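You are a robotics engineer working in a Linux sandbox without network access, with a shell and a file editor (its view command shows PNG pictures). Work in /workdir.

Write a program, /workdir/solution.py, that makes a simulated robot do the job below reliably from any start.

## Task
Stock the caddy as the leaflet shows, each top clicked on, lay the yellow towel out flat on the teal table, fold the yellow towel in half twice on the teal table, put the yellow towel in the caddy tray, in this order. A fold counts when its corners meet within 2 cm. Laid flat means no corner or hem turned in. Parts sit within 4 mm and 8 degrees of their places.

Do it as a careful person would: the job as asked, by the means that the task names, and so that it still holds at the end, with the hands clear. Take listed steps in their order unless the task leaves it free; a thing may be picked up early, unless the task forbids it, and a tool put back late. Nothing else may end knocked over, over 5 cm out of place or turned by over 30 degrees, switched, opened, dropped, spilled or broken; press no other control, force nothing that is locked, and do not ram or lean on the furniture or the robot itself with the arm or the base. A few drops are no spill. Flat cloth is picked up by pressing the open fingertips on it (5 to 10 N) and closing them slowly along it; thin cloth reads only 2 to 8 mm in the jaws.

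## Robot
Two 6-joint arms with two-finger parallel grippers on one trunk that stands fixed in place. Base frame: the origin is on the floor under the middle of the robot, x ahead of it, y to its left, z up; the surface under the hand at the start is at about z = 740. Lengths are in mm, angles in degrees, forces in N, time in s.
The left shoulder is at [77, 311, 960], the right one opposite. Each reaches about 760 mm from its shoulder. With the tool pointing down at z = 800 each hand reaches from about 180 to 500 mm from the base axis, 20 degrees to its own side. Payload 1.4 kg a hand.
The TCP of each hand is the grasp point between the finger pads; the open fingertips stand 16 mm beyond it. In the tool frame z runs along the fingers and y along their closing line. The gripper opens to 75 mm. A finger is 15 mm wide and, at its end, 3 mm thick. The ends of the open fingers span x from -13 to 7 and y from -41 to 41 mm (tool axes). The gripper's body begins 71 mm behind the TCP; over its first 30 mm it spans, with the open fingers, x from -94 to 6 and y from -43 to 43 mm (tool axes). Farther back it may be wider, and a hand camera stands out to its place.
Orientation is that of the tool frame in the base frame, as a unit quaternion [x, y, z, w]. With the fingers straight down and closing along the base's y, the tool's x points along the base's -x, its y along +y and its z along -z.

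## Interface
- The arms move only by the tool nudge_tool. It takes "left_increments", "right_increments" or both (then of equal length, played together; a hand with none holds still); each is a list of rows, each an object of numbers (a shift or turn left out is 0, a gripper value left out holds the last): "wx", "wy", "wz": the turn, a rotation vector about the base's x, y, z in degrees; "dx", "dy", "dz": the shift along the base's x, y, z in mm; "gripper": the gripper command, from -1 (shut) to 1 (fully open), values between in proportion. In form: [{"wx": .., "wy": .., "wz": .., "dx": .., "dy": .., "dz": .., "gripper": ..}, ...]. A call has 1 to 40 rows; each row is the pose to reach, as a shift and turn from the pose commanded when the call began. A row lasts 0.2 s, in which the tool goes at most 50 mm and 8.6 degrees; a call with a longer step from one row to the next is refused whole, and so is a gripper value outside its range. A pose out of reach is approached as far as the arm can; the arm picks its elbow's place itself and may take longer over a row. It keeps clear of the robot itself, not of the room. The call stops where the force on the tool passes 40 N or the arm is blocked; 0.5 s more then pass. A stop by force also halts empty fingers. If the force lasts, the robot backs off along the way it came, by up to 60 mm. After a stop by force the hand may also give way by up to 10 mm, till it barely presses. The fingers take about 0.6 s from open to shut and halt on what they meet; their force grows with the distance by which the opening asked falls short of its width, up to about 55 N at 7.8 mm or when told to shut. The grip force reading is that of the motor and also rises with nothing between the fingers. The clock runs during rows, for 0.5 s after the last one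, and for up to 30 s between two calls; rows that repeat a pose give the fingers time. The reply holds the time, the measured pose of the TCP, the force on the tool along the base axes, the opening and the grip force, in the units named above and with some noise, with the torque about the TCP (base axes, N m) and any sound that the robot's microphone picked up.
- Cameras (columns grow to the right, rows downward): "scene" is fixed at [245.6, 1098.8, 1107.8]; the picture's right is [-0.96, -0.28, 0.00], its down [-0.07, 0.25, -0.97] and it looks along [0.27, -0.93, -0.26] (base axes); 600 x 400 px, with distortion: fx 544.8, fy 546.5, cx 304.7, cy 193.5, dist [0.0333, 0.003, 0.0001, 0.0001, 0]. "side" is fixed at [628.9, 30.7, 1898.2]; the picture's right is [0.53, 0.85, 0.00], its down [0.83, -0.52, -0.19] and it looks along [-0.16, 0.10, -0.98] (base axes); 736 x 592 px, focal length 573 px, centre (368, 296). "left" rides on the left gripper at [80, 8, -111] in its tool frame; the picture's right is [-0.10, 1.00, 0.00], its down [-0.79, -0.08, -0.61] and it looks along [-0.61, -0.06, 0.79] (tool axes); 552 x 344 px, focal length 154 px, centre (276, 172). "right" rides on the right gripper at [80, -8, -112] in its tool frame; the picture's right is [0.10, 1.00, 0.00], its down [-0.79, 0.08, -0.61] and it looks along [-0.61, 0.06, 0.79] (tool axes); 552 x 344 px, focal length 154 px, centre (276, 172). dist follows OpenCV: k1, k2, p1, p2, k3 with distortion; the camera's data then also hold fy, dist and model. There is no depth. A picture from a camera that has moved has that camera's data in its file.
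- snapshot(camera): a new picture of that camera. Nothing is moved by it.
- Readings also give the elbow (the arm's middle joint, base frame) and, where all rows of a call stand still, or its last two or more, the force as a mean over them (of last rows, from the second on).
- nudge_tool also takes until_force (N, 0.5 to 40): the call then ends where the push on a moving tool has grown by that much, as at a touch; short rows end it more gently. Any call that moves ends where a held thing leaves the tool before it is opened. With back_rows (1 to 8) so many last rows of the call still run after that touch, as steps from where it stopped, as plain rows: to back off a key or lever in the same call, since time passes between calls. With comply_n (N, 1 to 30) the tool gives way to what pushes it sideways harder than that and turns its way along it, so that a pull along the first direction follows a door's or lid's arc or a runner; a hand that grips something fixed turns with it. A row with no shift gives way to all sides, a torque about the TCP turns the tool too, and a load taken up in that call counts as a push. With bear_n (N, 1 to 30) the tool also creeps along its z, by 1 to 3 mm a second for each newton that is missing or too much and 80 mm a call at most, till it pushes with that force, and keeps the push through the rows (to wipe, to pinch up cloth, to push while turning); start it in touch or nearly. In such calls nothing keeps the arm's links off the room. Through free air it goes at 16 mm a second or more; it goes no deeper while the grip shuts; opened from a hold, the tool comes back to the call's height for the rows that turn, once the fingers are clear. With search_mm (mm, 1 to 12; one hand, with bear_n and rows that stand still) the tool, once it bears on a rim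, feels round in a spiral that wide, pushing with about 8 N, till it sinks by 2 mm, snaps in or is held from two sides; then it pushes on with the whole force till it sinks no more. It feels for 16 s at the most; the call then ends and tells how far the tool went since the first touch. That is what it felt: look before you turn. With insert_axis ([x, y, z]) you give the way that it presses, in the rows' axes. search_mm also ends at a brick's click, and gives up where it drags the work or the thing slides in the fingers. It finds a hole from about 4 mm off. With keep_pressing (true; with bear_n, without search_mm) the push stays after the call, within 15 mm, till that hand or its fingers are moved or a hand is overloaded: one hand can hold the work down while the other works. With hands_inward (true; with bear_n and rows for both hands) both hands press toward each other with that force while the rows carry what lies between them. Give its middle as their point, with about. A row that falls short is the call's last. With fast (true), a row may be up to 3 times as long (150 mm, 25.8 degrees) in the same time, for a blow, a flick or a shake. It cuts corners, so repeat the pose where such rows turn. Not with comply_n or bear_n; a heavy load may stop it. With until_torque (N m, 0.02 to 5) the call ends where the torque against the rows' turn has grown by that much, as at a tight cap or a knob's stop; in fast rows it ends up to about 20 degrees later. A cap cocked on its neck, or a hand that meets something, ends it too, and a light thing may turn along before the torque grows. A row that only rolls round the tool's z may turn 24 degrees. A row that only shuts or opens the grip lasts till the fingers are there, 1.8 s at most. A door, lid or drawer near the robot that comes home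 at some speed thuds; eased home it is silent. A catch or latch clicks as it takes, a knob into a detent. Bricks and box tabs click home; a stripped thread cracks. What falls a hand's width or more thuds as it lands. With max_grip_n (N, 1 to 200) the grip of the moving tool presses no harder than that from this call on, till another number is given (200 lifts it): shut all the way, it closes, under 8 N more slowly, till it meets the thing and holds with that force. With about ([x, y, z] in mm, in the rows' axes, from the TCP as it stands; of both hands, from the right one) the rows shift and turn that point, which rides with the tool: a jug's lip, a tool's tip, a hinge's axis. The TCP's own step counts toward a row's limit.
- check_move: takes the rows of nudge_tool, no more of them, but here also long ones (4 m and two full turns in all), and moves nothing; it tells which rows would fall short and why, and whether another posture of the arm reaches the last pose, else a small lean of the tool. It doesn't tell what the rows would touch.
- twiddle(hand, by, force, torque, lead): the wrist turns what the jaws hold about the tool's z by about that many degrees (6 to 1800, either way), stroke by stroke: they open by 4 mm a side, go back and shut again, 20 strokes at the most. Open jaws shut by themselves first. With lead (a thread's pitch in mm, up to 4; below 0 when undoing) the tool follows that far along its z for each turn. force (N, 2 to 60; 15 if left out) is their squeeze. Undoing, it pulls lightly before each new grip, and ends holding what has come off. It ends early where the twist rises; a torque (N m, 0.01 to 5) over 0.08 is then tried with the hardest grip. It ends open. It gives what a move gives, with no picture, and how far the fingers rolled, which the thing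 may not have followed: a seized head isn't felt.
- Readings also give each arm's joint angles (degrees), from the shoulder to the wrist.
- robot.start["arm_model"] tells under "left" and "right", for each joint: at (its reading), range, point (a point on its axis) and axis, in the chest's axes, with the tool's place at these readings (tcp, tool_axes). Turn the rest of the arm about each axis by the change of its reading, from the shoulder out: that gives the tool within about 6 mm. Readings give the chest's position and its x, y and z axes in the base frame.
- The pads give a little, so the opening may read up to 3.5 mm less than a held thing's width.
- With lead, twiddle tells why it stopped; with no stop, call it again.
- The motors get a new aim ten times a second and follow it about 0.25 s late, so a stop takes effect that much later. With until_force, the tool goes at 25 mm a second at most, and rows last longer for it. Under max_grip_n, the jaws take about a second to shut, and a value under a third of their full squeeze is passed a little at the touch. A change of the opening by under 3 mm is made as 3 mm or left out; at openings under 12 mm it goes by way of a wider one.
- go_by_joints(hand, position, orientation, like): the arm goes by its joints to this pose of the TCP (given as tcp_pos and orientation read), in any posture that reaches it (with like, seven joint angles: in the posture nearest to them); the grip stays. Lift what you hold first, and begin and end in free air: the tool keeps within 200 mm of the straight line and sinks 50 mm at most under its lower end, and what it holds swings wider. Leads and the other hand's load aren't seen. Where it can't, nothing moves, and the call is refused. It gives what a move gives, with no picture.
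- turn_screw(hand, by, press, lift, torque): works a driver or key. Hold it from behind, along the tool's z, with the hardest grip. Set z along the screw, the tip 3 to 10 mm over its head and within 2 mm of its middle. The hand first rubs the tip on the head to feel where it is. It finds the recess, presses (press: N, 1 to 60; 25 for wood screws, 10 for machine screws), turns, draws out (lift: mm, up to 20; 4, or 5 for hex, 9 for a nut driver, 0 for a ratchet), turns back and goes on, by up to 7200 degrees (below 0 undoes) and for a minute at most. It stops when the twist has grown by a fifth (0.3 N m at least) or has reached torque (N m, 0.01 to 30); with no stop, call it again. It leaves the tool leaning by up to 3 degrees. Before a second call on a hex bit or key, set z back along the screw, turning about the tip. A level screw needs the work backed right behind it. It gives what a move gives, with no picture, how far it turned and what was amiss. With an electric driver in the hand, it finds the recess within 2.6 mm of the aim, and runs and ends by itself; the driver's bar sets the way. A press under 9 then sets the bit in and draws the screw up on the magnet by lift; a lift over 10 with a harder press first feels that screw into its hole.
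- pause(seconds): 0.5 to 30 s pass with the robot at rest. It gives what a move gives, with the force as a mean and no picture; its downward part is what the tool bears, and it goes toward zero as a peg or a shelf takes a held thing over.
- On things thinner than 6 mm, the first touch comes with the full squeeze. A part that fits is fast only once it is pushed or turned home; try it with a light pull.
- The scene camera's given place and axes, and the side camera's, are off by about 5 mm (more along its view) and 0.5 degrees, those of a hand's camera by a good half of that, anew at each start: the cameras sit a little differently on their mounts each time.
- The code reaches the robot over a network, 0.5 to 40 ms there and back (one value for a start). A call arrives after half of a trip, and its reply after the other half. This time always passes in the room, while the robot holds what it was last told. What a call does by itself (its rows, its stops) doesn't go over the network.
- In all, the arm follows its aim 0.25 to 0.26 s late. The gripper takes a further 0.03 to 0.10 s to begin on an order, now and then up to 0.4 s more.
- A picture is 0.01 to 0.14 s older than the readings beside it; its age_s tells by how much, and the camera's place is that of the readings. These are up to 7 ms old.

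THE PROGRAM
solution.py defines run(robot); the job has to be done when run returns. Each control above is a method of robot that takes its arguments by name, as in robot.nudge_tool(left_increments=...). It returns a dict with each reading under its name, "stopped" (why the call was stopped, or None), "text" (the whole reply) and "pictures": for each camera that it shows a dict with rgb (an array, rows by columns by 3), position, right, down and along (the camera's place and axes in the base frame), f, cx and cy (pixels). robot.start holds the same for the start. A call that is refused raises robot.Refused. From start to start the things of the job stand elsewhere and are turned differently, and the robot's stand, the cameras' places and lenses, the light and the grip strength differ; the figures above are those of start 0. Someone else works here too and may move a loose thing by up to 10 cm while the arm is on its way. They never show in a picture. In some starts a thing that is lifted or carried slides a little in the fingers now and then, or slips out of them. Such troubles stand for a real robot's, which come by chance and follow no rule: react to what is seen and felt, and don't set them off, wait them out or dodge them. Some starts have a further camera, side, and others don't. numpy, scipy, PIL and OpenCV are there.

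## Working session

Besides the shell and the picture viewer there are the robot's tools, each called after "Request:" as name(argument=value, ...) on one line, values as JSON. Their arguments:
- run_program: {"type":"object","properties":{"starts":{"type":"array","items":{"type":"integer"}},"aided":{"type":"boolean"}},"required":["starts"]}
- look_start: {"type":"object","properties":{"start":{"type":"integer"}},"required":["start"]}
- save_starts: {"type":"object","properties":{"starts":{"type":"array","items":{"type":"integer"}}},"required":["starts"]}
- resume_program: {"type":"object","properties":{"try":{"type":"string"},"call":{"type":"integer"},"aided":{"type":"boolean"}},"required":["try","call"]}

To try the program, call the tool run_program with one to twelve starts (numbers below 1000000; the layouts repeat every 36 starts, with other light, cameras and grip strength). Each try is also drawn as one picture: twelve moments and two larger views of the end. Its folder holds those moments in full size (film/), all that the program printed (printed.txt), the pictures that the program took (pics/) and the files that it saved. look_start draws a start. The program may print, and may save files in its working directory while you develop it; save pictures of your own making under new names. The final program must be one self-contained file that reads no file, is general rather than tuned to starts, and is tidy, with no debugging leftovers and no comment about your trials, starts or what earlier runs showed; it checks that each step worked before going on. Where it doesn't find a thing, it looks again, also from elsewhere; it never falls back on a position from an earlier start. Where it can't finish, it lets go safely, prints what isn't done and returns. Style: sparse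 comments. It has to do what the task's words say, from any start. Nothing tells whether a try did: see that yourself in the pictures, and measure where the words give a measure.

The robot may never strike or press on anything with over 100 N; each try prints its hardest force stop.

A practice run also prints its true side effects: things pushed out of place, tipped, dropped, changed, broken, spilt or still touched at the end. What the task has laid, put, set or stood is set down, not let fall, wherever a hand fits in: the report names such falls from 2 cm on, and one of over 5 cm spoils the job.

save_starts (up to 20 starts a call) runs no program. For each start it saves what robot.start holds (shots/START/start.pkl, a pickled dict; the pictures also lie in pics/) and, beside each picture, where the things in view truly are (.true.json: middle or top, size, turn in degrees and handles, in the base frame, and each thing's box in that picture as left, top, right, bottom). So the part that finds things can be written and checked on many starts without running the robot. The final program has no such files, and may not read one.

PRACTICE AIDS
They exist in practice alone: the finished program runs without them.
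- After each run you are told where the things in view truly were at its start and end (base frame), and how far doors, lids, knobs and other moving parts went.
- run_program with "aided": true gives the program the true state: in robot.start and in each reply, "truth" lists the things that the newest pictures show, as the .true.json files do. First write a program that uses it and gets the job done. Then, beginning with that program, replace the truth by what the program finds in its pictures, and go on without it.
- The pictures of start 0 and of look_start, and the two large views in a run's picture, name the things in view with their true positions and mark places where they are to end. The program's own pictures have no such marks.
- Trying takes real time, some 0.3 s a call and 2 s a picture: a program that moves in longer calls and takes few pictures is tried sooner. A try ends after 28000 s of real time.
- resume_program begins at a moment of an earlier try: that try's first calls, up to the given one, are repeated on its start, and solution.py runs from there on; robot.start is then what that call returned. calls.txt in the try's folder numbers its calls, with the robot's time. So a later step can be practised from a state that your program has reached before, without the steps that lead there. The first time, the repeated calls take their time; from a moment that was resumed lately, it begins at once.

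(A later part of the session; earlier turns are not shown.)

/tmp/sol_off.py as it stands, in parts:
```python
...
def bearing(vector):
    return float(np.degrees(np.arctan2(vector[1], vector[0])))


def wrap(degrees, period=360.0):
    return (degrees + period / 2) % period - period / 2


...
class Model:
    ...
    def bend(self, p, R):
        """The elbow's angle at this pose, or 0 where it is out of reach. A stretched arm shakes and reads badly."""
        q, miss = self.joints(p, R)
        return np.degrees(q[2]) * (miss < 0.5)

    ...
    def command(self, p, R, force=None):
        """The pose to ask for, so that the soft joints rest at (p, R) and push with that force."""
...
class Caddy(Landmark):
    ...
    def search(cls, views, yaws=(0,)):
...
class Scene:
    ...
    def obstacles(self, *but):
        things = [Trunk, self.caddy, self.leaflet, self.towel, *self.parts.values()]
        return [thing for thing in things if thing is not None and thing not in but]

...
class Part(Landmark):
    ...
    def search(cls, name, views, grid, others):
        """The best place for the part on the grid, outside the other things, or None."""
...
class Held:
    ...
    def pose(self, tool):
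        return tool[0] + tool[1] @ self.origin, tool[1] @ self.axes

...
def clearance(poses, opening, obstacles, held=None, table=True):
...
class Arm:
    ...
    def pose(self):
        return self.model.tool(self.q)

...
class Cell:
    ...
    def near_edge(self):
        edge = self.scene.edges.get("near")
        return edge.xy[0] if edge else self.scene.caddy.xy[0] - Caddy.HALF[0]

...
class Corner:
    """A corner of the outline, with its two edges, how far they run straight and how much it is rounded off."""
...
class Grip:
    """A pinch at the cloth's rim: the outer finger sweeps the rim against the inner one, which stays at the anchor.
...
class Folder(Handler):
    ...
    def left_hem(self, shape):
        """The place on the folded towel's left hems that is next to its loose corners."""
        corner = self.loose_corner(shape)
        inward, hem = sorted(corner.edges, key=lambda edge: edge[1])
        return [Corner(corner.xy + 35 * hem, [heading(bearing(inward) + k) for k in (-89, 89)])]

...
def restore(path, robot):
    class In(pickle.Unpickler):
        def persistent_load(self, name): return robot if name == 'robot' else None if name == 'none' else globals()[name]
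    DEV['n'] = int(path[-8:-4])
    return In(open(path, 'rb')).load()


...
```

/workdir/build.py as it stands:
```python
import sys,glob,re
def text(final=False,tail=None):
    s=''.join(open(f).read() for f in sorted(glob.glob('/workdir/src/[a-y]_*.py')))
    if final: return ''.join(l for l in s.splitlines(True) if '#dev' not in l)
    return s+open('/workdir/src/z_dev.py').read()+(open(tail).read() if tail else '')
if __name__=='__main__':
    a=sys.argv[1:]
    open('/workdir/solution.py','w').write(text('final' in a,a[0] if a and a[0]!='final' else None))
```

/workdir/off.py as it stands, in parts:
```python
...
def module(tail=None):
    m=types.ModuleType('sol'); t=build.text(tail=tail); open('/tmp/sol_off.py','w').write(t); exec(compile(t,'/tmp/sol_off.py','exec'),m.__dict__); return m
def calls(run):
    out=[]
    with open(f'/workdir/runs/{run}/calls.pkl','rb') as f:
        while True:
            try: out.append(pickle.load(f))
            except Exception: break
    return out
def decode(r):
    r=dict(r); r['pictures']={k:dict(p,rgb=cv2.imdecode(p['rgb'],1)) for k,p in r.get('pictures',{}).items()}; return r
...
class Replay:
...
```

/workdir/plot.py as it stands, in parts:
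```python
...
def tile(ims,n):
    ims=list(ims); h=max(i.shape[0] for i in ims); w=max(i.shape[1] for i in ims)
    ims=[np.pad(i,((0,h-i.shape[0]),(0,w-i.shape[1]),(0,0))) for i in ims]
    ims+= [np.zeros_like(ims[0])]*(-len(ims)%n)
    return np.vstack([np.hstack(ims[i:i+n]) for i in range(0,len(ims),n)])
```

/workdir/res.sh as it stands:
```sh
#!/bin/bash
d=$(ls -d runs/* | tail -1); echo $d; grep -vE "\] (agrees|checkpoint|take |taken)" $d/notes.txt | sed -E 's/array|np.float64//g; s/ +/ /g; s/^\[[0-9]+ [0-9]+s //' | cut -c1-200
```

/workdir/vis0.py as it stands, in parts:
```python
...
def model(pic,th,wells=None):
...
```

```bash
cd /workdir; grep -vE "agrees|arch|course|checkpoint" runs/035_start228/notes.txt | awk '/fold plans/{f=1} f' | cut -c1-200 | sed 's/array//g; s/np.float64//g' | head -42; echo; grep -vE "agrees|arch|course|checkpoint" runs/035_start249/notes.txt | awk '/fold plans/{f=1} f' | grep -E "take |shut|taken|stopped|ABANDON|fold plans|peel" | cut -c1-200 | sed 's/array//g; s/np.float64//g' | head -50
```

```text
[236 364s 863r] fold plans -2.22 True [74.8 55.5]
[240 371s 874r] take left yaw -58 tilt 37 al 0.97 bite 29.00 [597.8  29.8] moved [-3.2 -2.5] angle 88 true 3 at [-1.   0.1  3. ]
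[240 371s 874r] take right yaw 33 tilt 18 al 0.97 bite 29.00 [ 585.2 -293.3] moved [-0.8  2.8] angle 101 true 2 at [-0.8 -1.1  8. ]
[242 378s 895r] shut [(4.2, ([7.3, 2.5, 0.6]), (7.7)), (2.3, ([ 2.8, -4.8,  0.3]), (8.3))]
[245 380s 905r] taken [('left', 3.8, ([572.,  12.,   6.])), ('right', 2.3, ([ 564., -269.,    7.]))] (275 37 7) (260 -290 3) (562 -273 15) (573 17 5)
[248 386s 937r] lay over [16. 16.] hem [3.  0.7] crease [ 4.  12.3] lack [21.9 26. ]
[248 386s 937r] laid over [] (274 37 8) (257 -288 3) (294 -267 20) (317 31 11)
[251 391s 963r] lay over [-1.6 -4.8] hem [7.5 3.2] crease [ 2.8 -5.3] lack [28.6 -4.2]
[251 391s 963r] laid over [] (269 36 8) (254 -287 3) (273 -266 20) (299 31 12)
[254 396s 986r] lay over [-24.4  -1.5] hem [13.5  3.1] crease [-20.  -2.] lack [-4.9  2.3]
[254 396s 986r] laid over [] (262 36 3) (254 -288 3) (276 -266 20) (275 31 13)
[257 396s 989r] over [('left', 1.1, ([272.,  23.,  11.])), ('right', 2.3, ([ 273., -260.,   11.]))] (262 36 3) (254 -288 3) (276 -266 20) (275 31 13)
[270 414s 1031r] shape (260 39 5) (254 -287 3) (262 -279 12) (262 40 19) open 0.51 top 19.00 area 0.59 SPREAD 327.10
[270 414s 1031r] flat? [170.  335.2 160.3 347.3] stray 116.35 area 0.59 [ 94.   88.   87.9 109. ]
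[270 414s 1031r] folded? 1 [173.4 460.1] fill 0.818
[270 414s 1031r] pair 3.68 [423.2  43.6] [ 421.5 -291.6] 15.18
[273 419s 1040r] take left yaw -77 tilt 0 al 0.87 bite 29.00 [423.2  43.6] moved [-0.6 -0.7] angle 89 true 3 at [-160.9   -2.5   19. ]
[273 419s 1040r] take right yaw 30 tilt 0 al 0.97 bite 29.00 [ 421.5 -291.6] moved [-2.3  1.5] angle 89 true 2 at [-157.6   11.5   12. ]
[275 427s 1069r] shut [(4.6, ([ 8.3, -0.2,  3.6]), (9.7)), (3.4, ([ 1.2, -2.5,  3.5]), (10.0))]
[278 428s 1080r] taken [('left', 3.8, ([401.,  31.,  10.])), ('right', 3.0, ([ 401., -269.,   10.]))] (262 37 7) (259 -289 3) (266 -281 12) (266 39 21)
[281 435s 1108r] stretch 338.44 322.55 [ 0.6 -1.6  1.7] [-0.3  2.   0.7]
[284 435s 1112r] taut [('left', 2.3, ([309., -20., 368.])), ('right', 3.0, ([ 307., -342.,  365.]))] (314 -24 213) (325 -348 210) (245 -342 250) (283 -31 229)
[284 435s 1112r] lay 1 215 578.00
[288 444s 1153r] laid [('left', 2.3, ([575., -24.,  10.])), ('right', 2.7, ([ 574., -340.,    8.]))] (429 -24 7) (436 -351 3) (455 -363 10) (429 -40 21)
[295 457s 1183r] shape (427 -30 7) (442 -357 3) (459 -368 12) (427 -46 20) open 0.51 top 20.00 area 0.51 SPREAD 339.51
[295 457s 1183r] flat? [174.1 330.5 161.5 323. ] stray 19.94 area 0.51 [128.4  86.4  85.4  96.3]
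[295 457s 1183r] peel 9
[298 465s 1196r] take right yaw 33 tilt 0 al 0.97 bite 40 [414.9 -30.5] moved [11.4  1.2] angle 95 true 0 at [ 0.4 -0.4  7. ]
[300 471s 1216r] shut [(3.4, ([2.1, 0.9, 0.4]), (-0.1))]
[302 473s 1224r] taken [('right', 3.4, ([453., -60.,  18.]))] (429 -39 12) (441 -357 3) (458 -368 11) (439 -69 32)
[308 492s 1304r] shape (321 -68 9) (415 -105 2) (319 -54 3) (398 -323 5) open 0.34 top 51.00 area 0.34 SPREAD 280.36
[308 492s 1304r] flat? [ 36.6 254.6 194.4 282.3] stray 60.66 area 0.34 [ 90.2 115.8 120.2 105.3]
[308 492s 1304r] pair 1.84 [316.7 -56.3] [ 396.3 -327. ] 5.44
[311 498s 1314r] take left yaw 32 tilt 0 al 0.87 bite 36.00 [316.7 -56.3] moved [0.6 0.3] angle 106 true 2 at [1.4 2.3 3. ]
[311 498s 1314r] take right yaw -14 tilt 0 al 0.97 bite 36.00 [ 396.3 -327. ] moved [0.3 1.4] angle 92 true 3 at [1. 3. 5.]
[313 504s 1363r] shut [(7.6, ([-3.9,  5.2,  3.5]), (10.4)), (4.2, ([-2.2, -8.1,  1.8]), (8.2))]
[316 506s 1384r] taken [('left', 7.2, ([339., -78.,   8.])), ('right', 4.2, ([ 408., -295.,   10.]))] (331 -85 21) (415 -105 3) (334 -78 4) (405 -296 18)
[320 514s 1438r] stretch 277.91 262.54 [ 0.8 -3.2  1.7] [2.2 0.  4.7]
[323 514s 1443r] taut [('left', 6.8, ([310., -25., 367.])), ('right', 4.2, ([ 309., -288.,  369.]))] (304 -24 375) (327 31 116) (314 -26 362) (308 -290 378)
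[323 514s 1443r] lay -1 655.00 282.00
[327 524s 1520r] laid [('left', 4.2, ([289., -32.,   9.])), ('right', 3.8, ([ 284., -285.,    7.]))] (283 -34 18) (562 42 10) (288 -31 3) (282 -283 15)
[334 535s 1553r] shape (264 -2 11) (567 35 11) (260 2 3) (276 -291 9) open 0.48 top 32.00 area 0.48 SPREAD 436.99

[264 403s 921r] fold plans 1.25 True [16.3 25.8]
[268 409s 930r] take left yaw -18 tilt 37 al 0.87 bite 29.00 [599.8   8. ] moved [-3.  0.] angle 82 true 2 at [-6.4 -0.9  4. ]
[268 409s 930r] take right yaw 17 tilt 18 al 0.87 bite 29.00 [ 606.9 -316. ] moved [-2.7  1. ] angle 90 true 1 at [-2.8  3.1  6. ]
[270 416s 948r] shut [(3.0, ([1.3, 4.4, 0.1]), (8.6)), (4.4, ([ 3.7, -4.9,  0.8]), (9.2))]
[273 418s 956r] taken [('left', 2.7, ([584., -14.,  10.])), ('right', 1.7, ([ 591., -293.,    7.]))] (279 -322 5) (589 -295 16) (581 -12 10) (270 6 3)
[277 427s 989r] stopped: stopped in row 3 (left hand): the held thing left the tool; the commanded pose is now the measured one
[277 427s 989r] ABANDON [('left', 0.0), ('right', 1.7)]
[287 455s 1052r] peel 9
[288 459s 1057r] peel 5
[291 465s 1067r] take left yaw 34 tilt 0 al 0.97 bite 29.00 [262.   -6.8] moved [-0.5  0.9] angle 89 true 3 at [ 2.9 -1.1  3. ]
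[291 465s 1067r] take right yaw -24 tilt 0 al 0.97 bite 29.00 [ 291.6 -338.3] moved [2.2 1.2] angle 92 true 0 at [-0.4  4.2  5. ]
[293 472s 1086r] shut [(2.9, ([-0.4,  3.8,  2.2]), (9.4)), (3.4, ([-1.5, -2. ,  2.6]), (12.8))]
[296 474s 1096r] taken [('left', 2.7, ([280., -25.,   9.])), ('right', 3.0, ([ 307., -311.,    8.]))] (305 -310 14) (486 -300 12) (369 -6 18) (280 -24 14)
[310 499s 1191r] fold plans -0.90 True [25.8 20.8]
[314 506s 1203r] take left yaw -12 tilt 43 al 0.87 bite 29.00 [606.3  -6.2] moved [-2.3  0.4] angle 91 true 2 at [ 1.5 -2.2  3. ]
[314 506s 1203r] take right yaw 23 tilt 18 al 0.97 bite 29.00 [ 601.  -340.6] moved [-2.6  0.3] angle 94 true 1 at [1.  5.4 3. ]
[316 513s 1225r] shut [(2.9, ([ 2.5,  4.3, -0.1]), (7.9)), (3.6, ([ 3.2, -3.9,  1. ]), (8.4))]
[317 514s 1231r] stopped: stopped in row 4 (left hand): the held thing left the tool; the commanded pose is now the measured one
[319 514s 1233r] taken [('left', 0.4, ([598., -29.,   6.])), ('right', 3.4, ([ 587., -318.,    5.]))] (275 -334 7) (589 -319 8) (607 -16 3) (281 -6 7)
[326 528s 1266r] fold plans -1.37 True [30.5 25.7]
[330 536s 1282r] take left yaw -14 tilt 43 al 0.87 bite 29.00 [609.8 -11.4] moved [-2.5  0.6] angle 94 true 2 at [ 1.1 -1.1  4. ]
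[330 536s 1282r] take right yaw 13 tilt 18 al 0.87 bite 29.00 [ 602.1 -335.3] moved [-2.   1.8] angle 102 true 1 at [-1.7  0.6  3. ]
[332 543s 1313r] shut [(4.4, ([ 0.9,  4.4, -0.2]), (8.7)), (4.4, ([ 1.9, -6.3,  1.6]), (8.0))]
[335 545s 1327r] taken [('left', 3.8, ([596., -34.,  10.])), ('right', 3.8, ([ 588., -314.,    7.]))] (274 -332 6) (589 -316 6) (596 -33 9) (288 -3 7)
[336 550s 1357r] stopped: stopped in row 18 (left hand): the held thing left the tool; the commanded pose is now the measured one
[336 550s 1357r] ABANDON [('left', 0.0), ('right', 3.6)]
[346 579s 1450r] peel 9
[349 585s 1461r] take right yaw 58 tilt 0 al 0.97 bite 40 [277.5  -3.1] moved [9.6 0.4] angle 89 true 3 at [ 1.4 -1.3  7. ]
[351 592s 1483r] shut [(5.1, ([ 1.9, -1.3, -1.5]), (0.2))]
[353 593s 1492r] taken [('right', 5.1, ([319., -29.,  17.]))] (274 -331 7) (373 -360 8) (324 -41 13) (319 -24 17)
[366 624s 1606r] take left yaw -34 tilt 10 al 1.00 bite 36.00 [450.3 -11.8] moved [-0.7  0.5] angle 146 true 1 at [-74.2 -41.7   3. ]
[366 624s 1606r] take right yaw 21 tilt 0 al 0.97 bite 29.00 [ 492.1 -353.2] moved [-2.1  0.8] angle 96 true 3 at [-1.6  3.5  9. ]
[368 631s 1644r] shut [(4.2, ([3.1, 2.5, 3.2]), (9.5)), (3.4, ([ 2.8, -3.5,  1.9]), (9.1))]
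[372 635s 1667r] taken [('left', 4.2, ([431., -38.,   8.])), ('right', 3.2, ([ 476., -328.,    9.]))] (340 -160 3) (378 -52 3) (444 -122 12) (477 -328 20)
[400 684s 1844r] take right yaw -45 tilt 0 al 0.97 bite 29.00 [ 304.9 -247.2] moved [ 0.8 -0.6] angle 90 true 0 at [0.8 2.9 3. ]
[402 690s 1863r] shut [(3.2, ([-5.2, -4.1,  2.6]), (11.1))]
[404 692s 1871r] taken [('right', 3.0, ([ 326., -231.,   12.]))] (326 -231 17) (397 55 21) (552 -48 3) (613 -333 13)
[418 725s 1950r] take left yaw -19 tilt 37 al 0.87 bite 29.00 [587.3 -30.2] moved [ 1.1 -6. ] angle 110 true 2 at [-43.  -13.7   3. ]
[418 725s 1950r] take right yaw 22 tilt 18 al 0.97 bite 29.00 [ 577.3 -367.7] moved [-3.5  6.2] angle 94 true 3 at [-2.4  2.6 13. ]
[420 732s 1972r] shut [(2.9, ([4.2, 4.4, 2.5]), (7.7)), (2.9, ([ 2. , -3.9,  1.3]), (8.1))]
[424 736s 1989r] taken [('left', 2.7, ([575., -60.,  10.])), ('right', 2.7, ([ 558., -337.,    7.]))] (255 -310 9) (319 9 10) (544 -70 3) (562 -336 17)
[446 770s 2116r] take left yaw 0 tilt 0 al 0.87 bite 29.00 [315.7  33.3] moved [-2.  -3.8] angle 96 true 1 at [ 1.7 -2.5 10. ]
[446 770s 2116r] take right yaw -47 tilt 0 al 1.00 bite 29.00 [ 263.6 -302.9] moved [3.2 3.6] angle 94 true 0 at [0.6 4.4 8. ]
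[448 778s 2139r] shut [(4.9, ([0.3, 6.3, 2.4]), (8.9)), (3.4, ([-1.1, -2.3,  2.6]), (12.8))]
[451 779s 2150r] taken [('left', 2.5, ([319.,   4.,   9.])), ('right', 3.2, ([ 286., -279.,   11.]))] (285 -278 18) (322 5 22) (547 -17 3) (587 -336 10)
[465 804s 2259r] fold plans -0.58 True [22.6 15.5]
[470 812s 2272r] take left yaw -15 tilt 37 al 0.87 bite 29.00 [601.9  -1.9] moved [-2.3  0.1] angle 90 true 2 at [-0.2 -2.1  3. ]
[470 812s 2272r] take right yaw 28 tilt 18 al 0.97 bite 29.00 [ 598.5 -336.8] moved [-3.   1.2] angle 89 true 3 at [-1.1  3.7  4. ]
[472 820s 2295r] shut [(3.4, ([ 1.8,  3.7, -0.3]), (8.8)), (3.6, ([ 2.4, -2.3,  1.1]), (8.2))]
[476 823s 2316r] taken [('left', 2.9, ([587., -24.,   6.])), ('right', 3.4, ([ 579., -314.,    7.]))] (268 -323 8) (277 0 16) (591 -24 14) (579 -315 10)
```

```bash
cd /workdir; ls runs/035_start228/*.png | head -40 | xargs -n1 basename | tr '\n' ' '; python3 - <<'E'
import cv2,numpy as np,sys
sys.path.insert(0,'.')
from off import *
c=calls('035_start228')
ims=[]
for k in range(258,271):
    print(k,c[k][0],c[k][1].get('camera'))
    if c[k][0]=='snapshot' and c[k][1]['camera']!='scene': ims.append(list(decode(c[k][2])['pictures'].values())[0]['rgb'][...,::-1])
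a=cv2.imread('runs/035_start228/0270_shape.png'); a=cv2.resize(a,(344,344)); a=np.hstack([a,np.zeros((344,208,3),np.uint8)])
import plot
cv2.imwrite('v/a.png',plot.tile([a]+ims,3))
E
```

```text
0194_shape.png 0200_taken_right.png 0208_shape.png 0216_taken_left.png 0217_taken_right.png 0221_taut_left.png 0222_taut_right.png 0223_taut_scene.png 0227_laid_left.png 0229_laid_right.png 0236_shape.png 0244_taken_left.png 0245_taken_right.png 0255_over_left.png 0256_over_right.png 0257_over_scene.png 0270_shape.png 0277_taken_left.png 0278_taken_right.png 0282_taut_left.png 0283_taut_right.png 0284_taut_scene.png 0287_laid_left.png 0288_laid_right.png 0295_shape.png 0302_taken_right.png 0308_shape.png 0315_taken_left.png 0316_taken_right.png 0321_taut_left.png 0322_taut_right.png 0323_taut_scene.png 0326_laid_left.png 0327_laid_right.png 0334_shape.png 0341_taken_left.png 0342_taken_right.png 0347_taut_left.png 0348_taut_right.png 0349_taut_scene.png 258 nudge_tool None
259 nudge_tool None
260 snapshot right
261 snapshot left
262 nudge_tool None
263 snapshot left
264 snapshot right
265 nudge_tool None
266 snapshot left
267 snapshot right
268 nudge_tool None
269 snapshot left
270 snapshot right
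```

View /workdir/v/a.png

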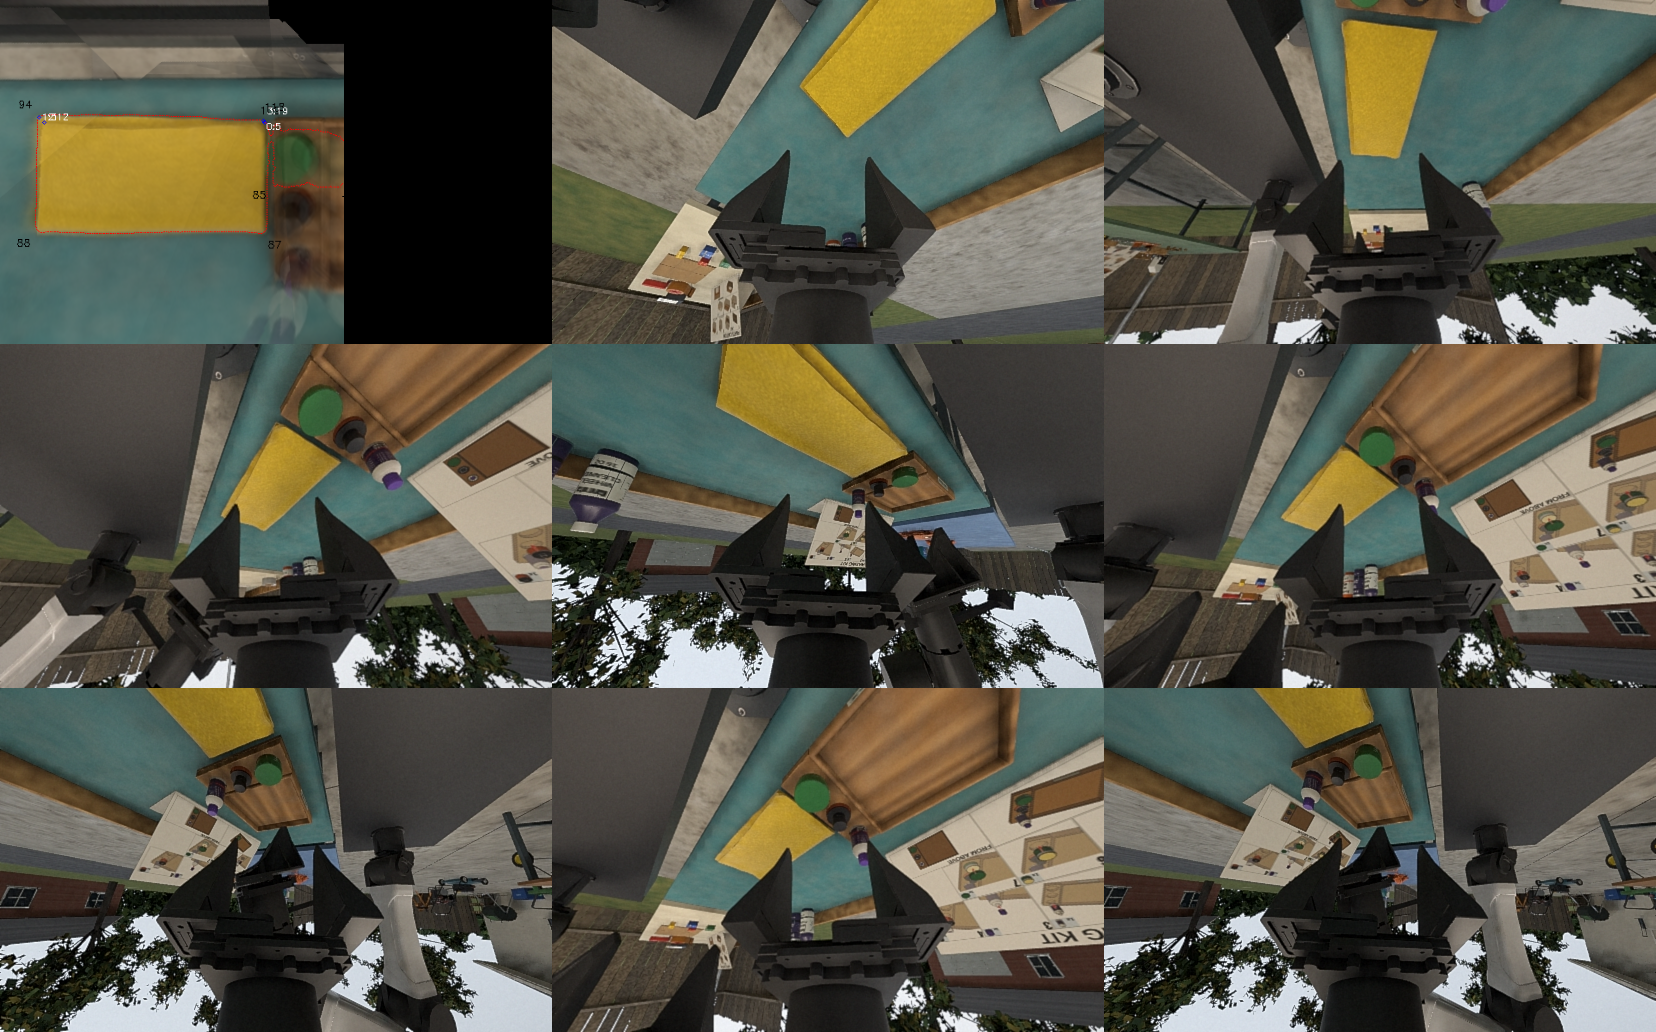

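```bash
cd /workdir; cat > t72.py <<'E'
import re,glob,sys,numpy as np
for pat in sys.argv[1:]:
  for run in sorted(glob.glob('runs/'+pat),key=lambda s:int(s.split('start')[1])):
    on=False
    for l in open(run+'/notes.txt'):
        if 'fold plans' in l: on=True; o=run[5:]; n=0
        if not on: continue
        m=re.search(r'take (\w+) yaw (-?\d+) tilt (\d+) al ([\d.]+) bite (\d+)',l)
        if m: o+=' %s y%4s t%2s al%s b%s'%(m[1][0],*m.groups()[1:])
        if 'lay over' in l: n+=1
        if re.search(r'\] (taken|over|ABANDON) ',l):
            o+=' | %s %s'%(re.search(r'\] (\w+)',l)[1],re.findall(r"'(?:left|right)', ([\d.]+)",l))
        if 'checkpoint pass' in l: print(o,n); on=False
E
python3 t72.py '032*' '033*' '035*' | sed "s/'//g"; grep -E "\] shape" runs/035_start218/notes.txt | sed -n 7,8p | cut -c1-200; grep "fold plans" -A8 runs/035_start234/notes.txt | cut -c1-200 | head -12
```

```text
032_start38 l y -59 t43 al0.97 b29 r y  28 t25 al0.97 b29 | taken [4.3, 3.0] | over [3.6, 2.6] 0
032_start40 l y -21 t37 al0.87 b29 r y  16 t31 al0.87 b29 | taken [2.9, 2.6] | over [2.6, 2.9] 0
032_start47 l y -33 t31 al0.97 b29 r y  30 t25 al0.97 b29 | taken [3.6, 1.8] | over [3.6, 1.8] 0
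032_start49 l y -31 t31 al0.97 b29 r y  23 t25 al0.87 b29 | taken [2.9, 3.4] | over [2.7, 3.2] 0
032_start51 l y -29 t43 al0.97 b29 r y  32 t18 al0.97 b29 | taken [3.9, 3.1] | over [3.8, 3.1] 0
032_start52 l y -23 t31 al0.97 b29 r y  32 t18 al0.97 b29 | taken [2.6, 2.9] | over [2.6, 2.8] 0
032_start53 l y -30 t43 al0.97 b29 r y  35 t18 al0.97 b29 | taken [3.1, 3.3] | over [1.1, 3.3] 0
032_start56 l y -34 t25 al0.97 b29 r y  32 t25 al0.97 b29 | taken [2.7, 0.0] 0
032_start56 l y -38 t31 al0.97 b29 r y  29 t25 al0.97 b29 | taken [3.0, 2.9] | over [3.0, 2.4] 0
032_start58 l y -15 t43 al0.87 b29 r y  21 t25 al0.87 b29 | taken [2.0, 3.6] | ABANDON [0.8, 3.5] 0
032_start63 l y -19 t43 al0.87 b29 r y  31 t37 al0.97 b29 | taken [2.9, 3.2] | over [2.9, 2.2] 0
032_start64 l y  29 t 0 al0.97 b29 r y -29 t 0 al0.97 b29 | taken [2.9, 3.8] 0
032_start64 l y  28 t 0 al0.97 b29 r y -31 t 0 al0.97 b29 | taken [2.9, 3.7] 0
032_start64 l y  27 t 0 al0.97 b29 r y -29 t 0 al0.97 b29 | taken [4.2, 2.9] 0
032_start69 l y -14 t37 al0.87 b29 r y  36 t25 al0.97 b29 | taken [2.9, 4.0] | over [2.9, 3.7] 0
033_start73 l y -29 t25 al0.97 b29 r y  31 t25 al0.97 b29 | taken [3.2, 2.7] | over [3.0, 2.7] 3
033_start74 l y -11 t37 al0.87 b29 r y  34 t25 al0.97 b29 | taken [2.6, 3.6] | over [2.4, 3.2] 3
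033_start76 l y -16 t37 al0.87 b29 r y  38 t37 al0.97 b29 | taken [3.4, 3.5] | over [3.2, 3.4] 1
033_start77 l y -33 t25 al0.97 b29 r y  34 t18 al0.97 b29 | taken [3.0, 2.8] | over [2.8, 2.8] 3
033_start79 l y -28 t31 al0.97 b29 r y  14 t18 al0.87 b29 | taken [2.8, 2.8] | over [2.8, 2.8] 3
033_start80 l y -17 t31 al0.87 b29 r y  32 t18 al0.97 b29 | taken [3.0, 3.6] | over [2.6, 2.6] 2
033_start85 l y -48 t37 al1.00 b29 r y  16 t18 al0.87 b29 | taken [3.2, 3.5] | over [3.5, 3.5] 2
033_start99 l y -32 t43 al0.97 b29 r y  33 t31 al0.97 b29 | taken [3.4, 3.8] | over [3.4, 3.4] 1
033_start141 l y -21 t47 al0.87 b29 r y  28 t18 al0.97 b29 | taken [4.7, 2.7] | over [4.7, 2.7] 2
035_start218 l y -14 t43 al0.87 b29 r y  16 t25 al0.87 b29 | taken [3.1, 2.7] | over [3.1, 2.7] 4
035_start220 l y -16 t37 al0.87 b29 r y  37 t37 al0.97 b29 | taken [2.7, 3.4] | over [2.0, 2.0] 2
035_start223 l y -34 t31 al0.97 b29 r y  29 t18 al0.97 b29 | taken [3.5, 2.4] | over [3.0, 2.4] 4
035_start228 l y -58 t37 al0.97 b29 r y  33 t18 al0.97 b29 | taken [3.8, 2.3] | over [1.1, 2.3] 3
035_start228 l y -12 t37 al0.87 b29 r y  27 t18 al0.97 b29 | taken [3.8, 3.0] | over [3.4, 2.7] 3
035_start229 l y -30 t31 al0.97 b29 r y  32 t25 al0.97 b29 | taken [3.3, 3.7] | over [3.3, 1.9] 2
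035_start231 l y -45 t43 al1.00 b29 r y  33 t25 al0.97 b29 | taken [2.9, 4.2] | over [2.9, 3.8] 3
035_start234 l y -32 t25 al0.97 b29 r y  32 t25 al0.97 b29 | taken [3.7, 0.3] 0
035_start234 l y -33 t31 al0.97 b29 r y  33 t25 al0.97 b29 | taken [3.7, 3.2] | over [3.4, 3.2] 3
035_start236 l y -34 t25 al0.97 b29 r y  26 t18 al0.97 b29 | taken [3.0, 3.6] | over [2.6, 3.4] 4
035_start238 l y -19 t43 al0.87 b29 r y  41 t31 al0.97 b29 | taken [2.7, 1.5] | over [2.7, 1.5] 4
035_start243 l y -27 t37 al0.97 b36 r y  32 t31 al0.97 b29 | taken [4.7, 3.2] | over [4.6, 3.2] 1
035_start246 l y -31 t31 al0.97 b29 r y  33 t18 al0.97 b29 | taken [4.3, 3.4] | over [3.1, 1.9] 2
035_start249 l y -18 t37 al0.87 b29 r y  17 t18 al0.87 b29 | taken [2.7, 1.7] | ABANDON [0.0, 1.7] 1
035_start249 l y -12 t43 al0.87 b29 r y  23 t18 al0.97 b29 | taken [0.4, 3.4] 0
035_start249 l y -14 t43 al0.87 b29 r y  13 t18 al0.87 b29 | taken [3.8, 3.8] | ABANDON [0.0, 3.6] 0
035_start249 l y -15 t37 al0.87 b29 r y  28 t18 al0.97 b29 | taken [2.9, 3.4] | over [2.9, 2.7] 4
[363 614s 1621r] shape (276 -138 4) (277 -143 30) (283 -131 22) (273 -141 16) open 0.25 top 33.00 area 0.26 SPREAD 14.14
[370 624s 1644r] shape (276 -138 4) (277 -143 30) (283 -131 22) (273 -141 16) open 0.25 top 33.00 area 0.26 SPREAD 14.14
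[232 315s 808r] fold plans 0.88 True [28.8 31.8]
[236 321s 818r] agrees [0. 0.]
[236 321s 818r] agrees [0. 0.]
[236 321s 818r] take left yaw -32 tilt 25 al 0.97 bite 29.00 [600.2  80.4] moved [ 1.4 -4.3] angle 97 true 3 at [-5.4  1.   9. ]
[236 321s 818r] take right yaw 32 tilt 25 al 0.97 bite 29.00 [ 605.2 -249.2] moved [-1.2  0.7] angle 87 true 0 at [-2.9  3.5  3. ]
[238 328s 837r] shut [(3.9, array([3.5, 3.4, 0.1]), np.float64(8.9)), (2.9, array([ 5.2, -1.6,  2.9]), np.float64(9.0))]
[242 332s 853r] taken [('left', 3.7, array([584.,  55.,   9.])), ('right', 0.3, array([ 587., -227.,    9.]))] (582 -230 9) (280 -251 5) (273 77 5) (581 58 15)
[243 335s 857r] checkpoint pass
[246 338s 864r] shape (602 -242 9) (280 -251 5) (273 77 5) (597 74 10) open 1.00 top 10.00 area 1.00 SPREAD 458.26
--
[246 338s 865r] fold plans 0.97 True [30.5 36.4]
[249 342s 872r] agrees [0. 0.]
```

```bash
cd /workdir; cat > t73.py <<'E'
from off import *
m=module()
run='035_start218'; r=Replay(run,m); s=m.restore(f'runs/{run}/state_0363.pkl',r)
c=s.left_hem(s.shape)[0]; print(c.xy,c.inward,s.cell.near_edge())
arm=s.left
def probe(c):
    radial=arm.radial(c.xy); obstacles=s.scene.obstacles(s.scene.towel); out=[]
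    for yaw in m.bearing(c.inward)+np.arange(0,360,15):
        turned=m.wrap(yaw-radial)
        if abs(turned)<100 and m.Grip(c,yaw,0,55).aligned>=0.99:
            for tilt in (10,16,22,28,34,40):
                g=m.Grip(c,radial+turned,tilt,55,12)
                out.append((int(yaw),tilt,int(arm.model.bend(*g.pose())),int(m.clearance([g.pose()],g.opening,obstacles)),int(m.clearance([arm.model.command(*g.pose(),-7*m.UP)],g.opening,[m.Trunk],table=False))))
    return out
for dx in (0,10,20,30,40,60):
    print(dx,probe(m.Corner(c.xy+[dx,0],c.edges)))
E
python3 t73.py; for r in runs/035_start*; do grep -A3 "checkpoint stow" $r/notes.txt | grep "take left" | cut -c1-90; grep -h "\] aside" $r/notes.txt | cut -c1-80; done
```

```text
[ 303.7 -132.4] [ 0. -1.] 196.80219574043582
0 [(1, 10, 73, 27, 9), (1, 16, 78, 14, -4), (1, 22, 82, 3, -17), (1, 28, 86, -6, -28), (1, 34, 89, -14, -38), (1, 40, 91, -20, -46)]
10 [(1, 10, 71, 37, 19), (1, 16, 76, 24, 5), (1, 22, 81, 13, -7), (1, 28, 85, 3, -18), (1, 34, 88, -4, -28), (1, 40, 90, -10, -36)]
20 [(1, 10, 68, 47, 29), (1, 16, 74, 34, 15), (1, 22, 79, 23, 2), (1, 28, 83, 13, -9), (1, 34, 87, 5, -18), (1, 40, 89, 0, -26)]
30 [(1, 10, 66, 49, 39), (1, 16, 72, 44, 25), (1, 22, 77, 33, 12), (1, 28, 82, 23, 0), (1, 34, 85, 15, -8), (1, 40, 88, 9, -16)]
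40 [(1, 10, 63, 49, 49), (1, 16, 70, 48, 35), (1, 22, 75, 43, 22), (1, 28, 80, 33, 10), (1, 34, 84, 25, 1), (1, 40, 87, 19, -6)]
60 [(1, 10, 57, 49, 69), (1, 16, 65, 48, 55), (1, 22, 71, 46, 42), (1, 28, 76, 44, 30), (1, 34, 81, 41, 20), (1, 40, 85, 29, 12)]
[330 537s 1364r] aside [313.1 -56.7] [ 45.7 -91.3] 92.68
[328 534s 1366r] take left yaw 4 tilt 10 al 1.00 bite 55 [ 333.7 -128.4] moved [ 1.6 -1.3]
[294 453s 1126r] aside [366.8 105.1] [  28.2 -253.1] 95.16
[350 535s 1437r] take left yaw 2 tilt 10 al 1.00 bite 55 [ 335.9 -133.4] moved [ 0.8 -0. ]
[312 461s 1184r] aside [322.2 113.5] [  72.8 -261.5] 92.53
[432 721s 2239r] take left yaw -2 tilt 10 al 1.00 bite 55 [ 352.3 -136. ] moved [5.9 2.4] 
[394 634s 1975r] aside [336.9   8.4] [  58.1 -156.4] 93.33
[406 663s 2065r] aside [ 412.4 -123.3] [-12.4 -24.7] 89.53
[333 523s 1207r] take left yaw 0 tilt 10 al 1.00 bite 55 [ 327.2 -133.4] moved [-0.8  0.4]
[295 434s 1016r] aside [342.1   2.6] [  52.9 -150.6] 89.59
[338 534s 1470r] take left yaw -4 tilt 10 al 1.00 bite 55 [ 338.4 -128.8] moved [4. 5.] an
[312 473s 1232r] aside [352.3 -61.7] [ 42.7 -86.3] 88.40
[303 448s 1196r] take left yaw 0 tilt 10 al 1.00 bite 55 [ 358.  -135.1] moved [4.  1.6] a
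[277 389s 1032r] aside [327.5  94.3] [  67.5 -242.3] 95.24
[283 432s 1184r] take left yaw -3 tilt 10 al 1.00 bite 55 [ 351.7 -130.8] moved [1.3 1.7] 
[245 348s 956r] aside [318.8 109. ] [  76.2 -257. ] 93.49
[257 378s 1037r] aside [ 402.  -128.6] [ -7.  -19.4] 92.14
[346 572s 1535r] take left yaw 0 tilt 10 al 1.00 bite 55 [ 320.9 -128.2] moved [0.6 2.1] a
[315 510s 1316r] aside [347.8 -63. ] [ 42.5 -85. ] 90.41
[302 490s 1151r] take left yaw -1 tilt 10 al 1.00 bite 55 [ 352.2 -138.1] moved [7.8 2. ] 
[276 428s 979r] aside [381.8 113.8] [  13.2 -261.8] 91.28
[349 568s 1629r] take left yaw -2 tilt 10 al 1.00 bite 55 [ 352.9 -132.5] moved [2.1 3.5] 
[323 509s 1412r] aside [339.3  93.4] [  55.7 -241.4] 91.39
```

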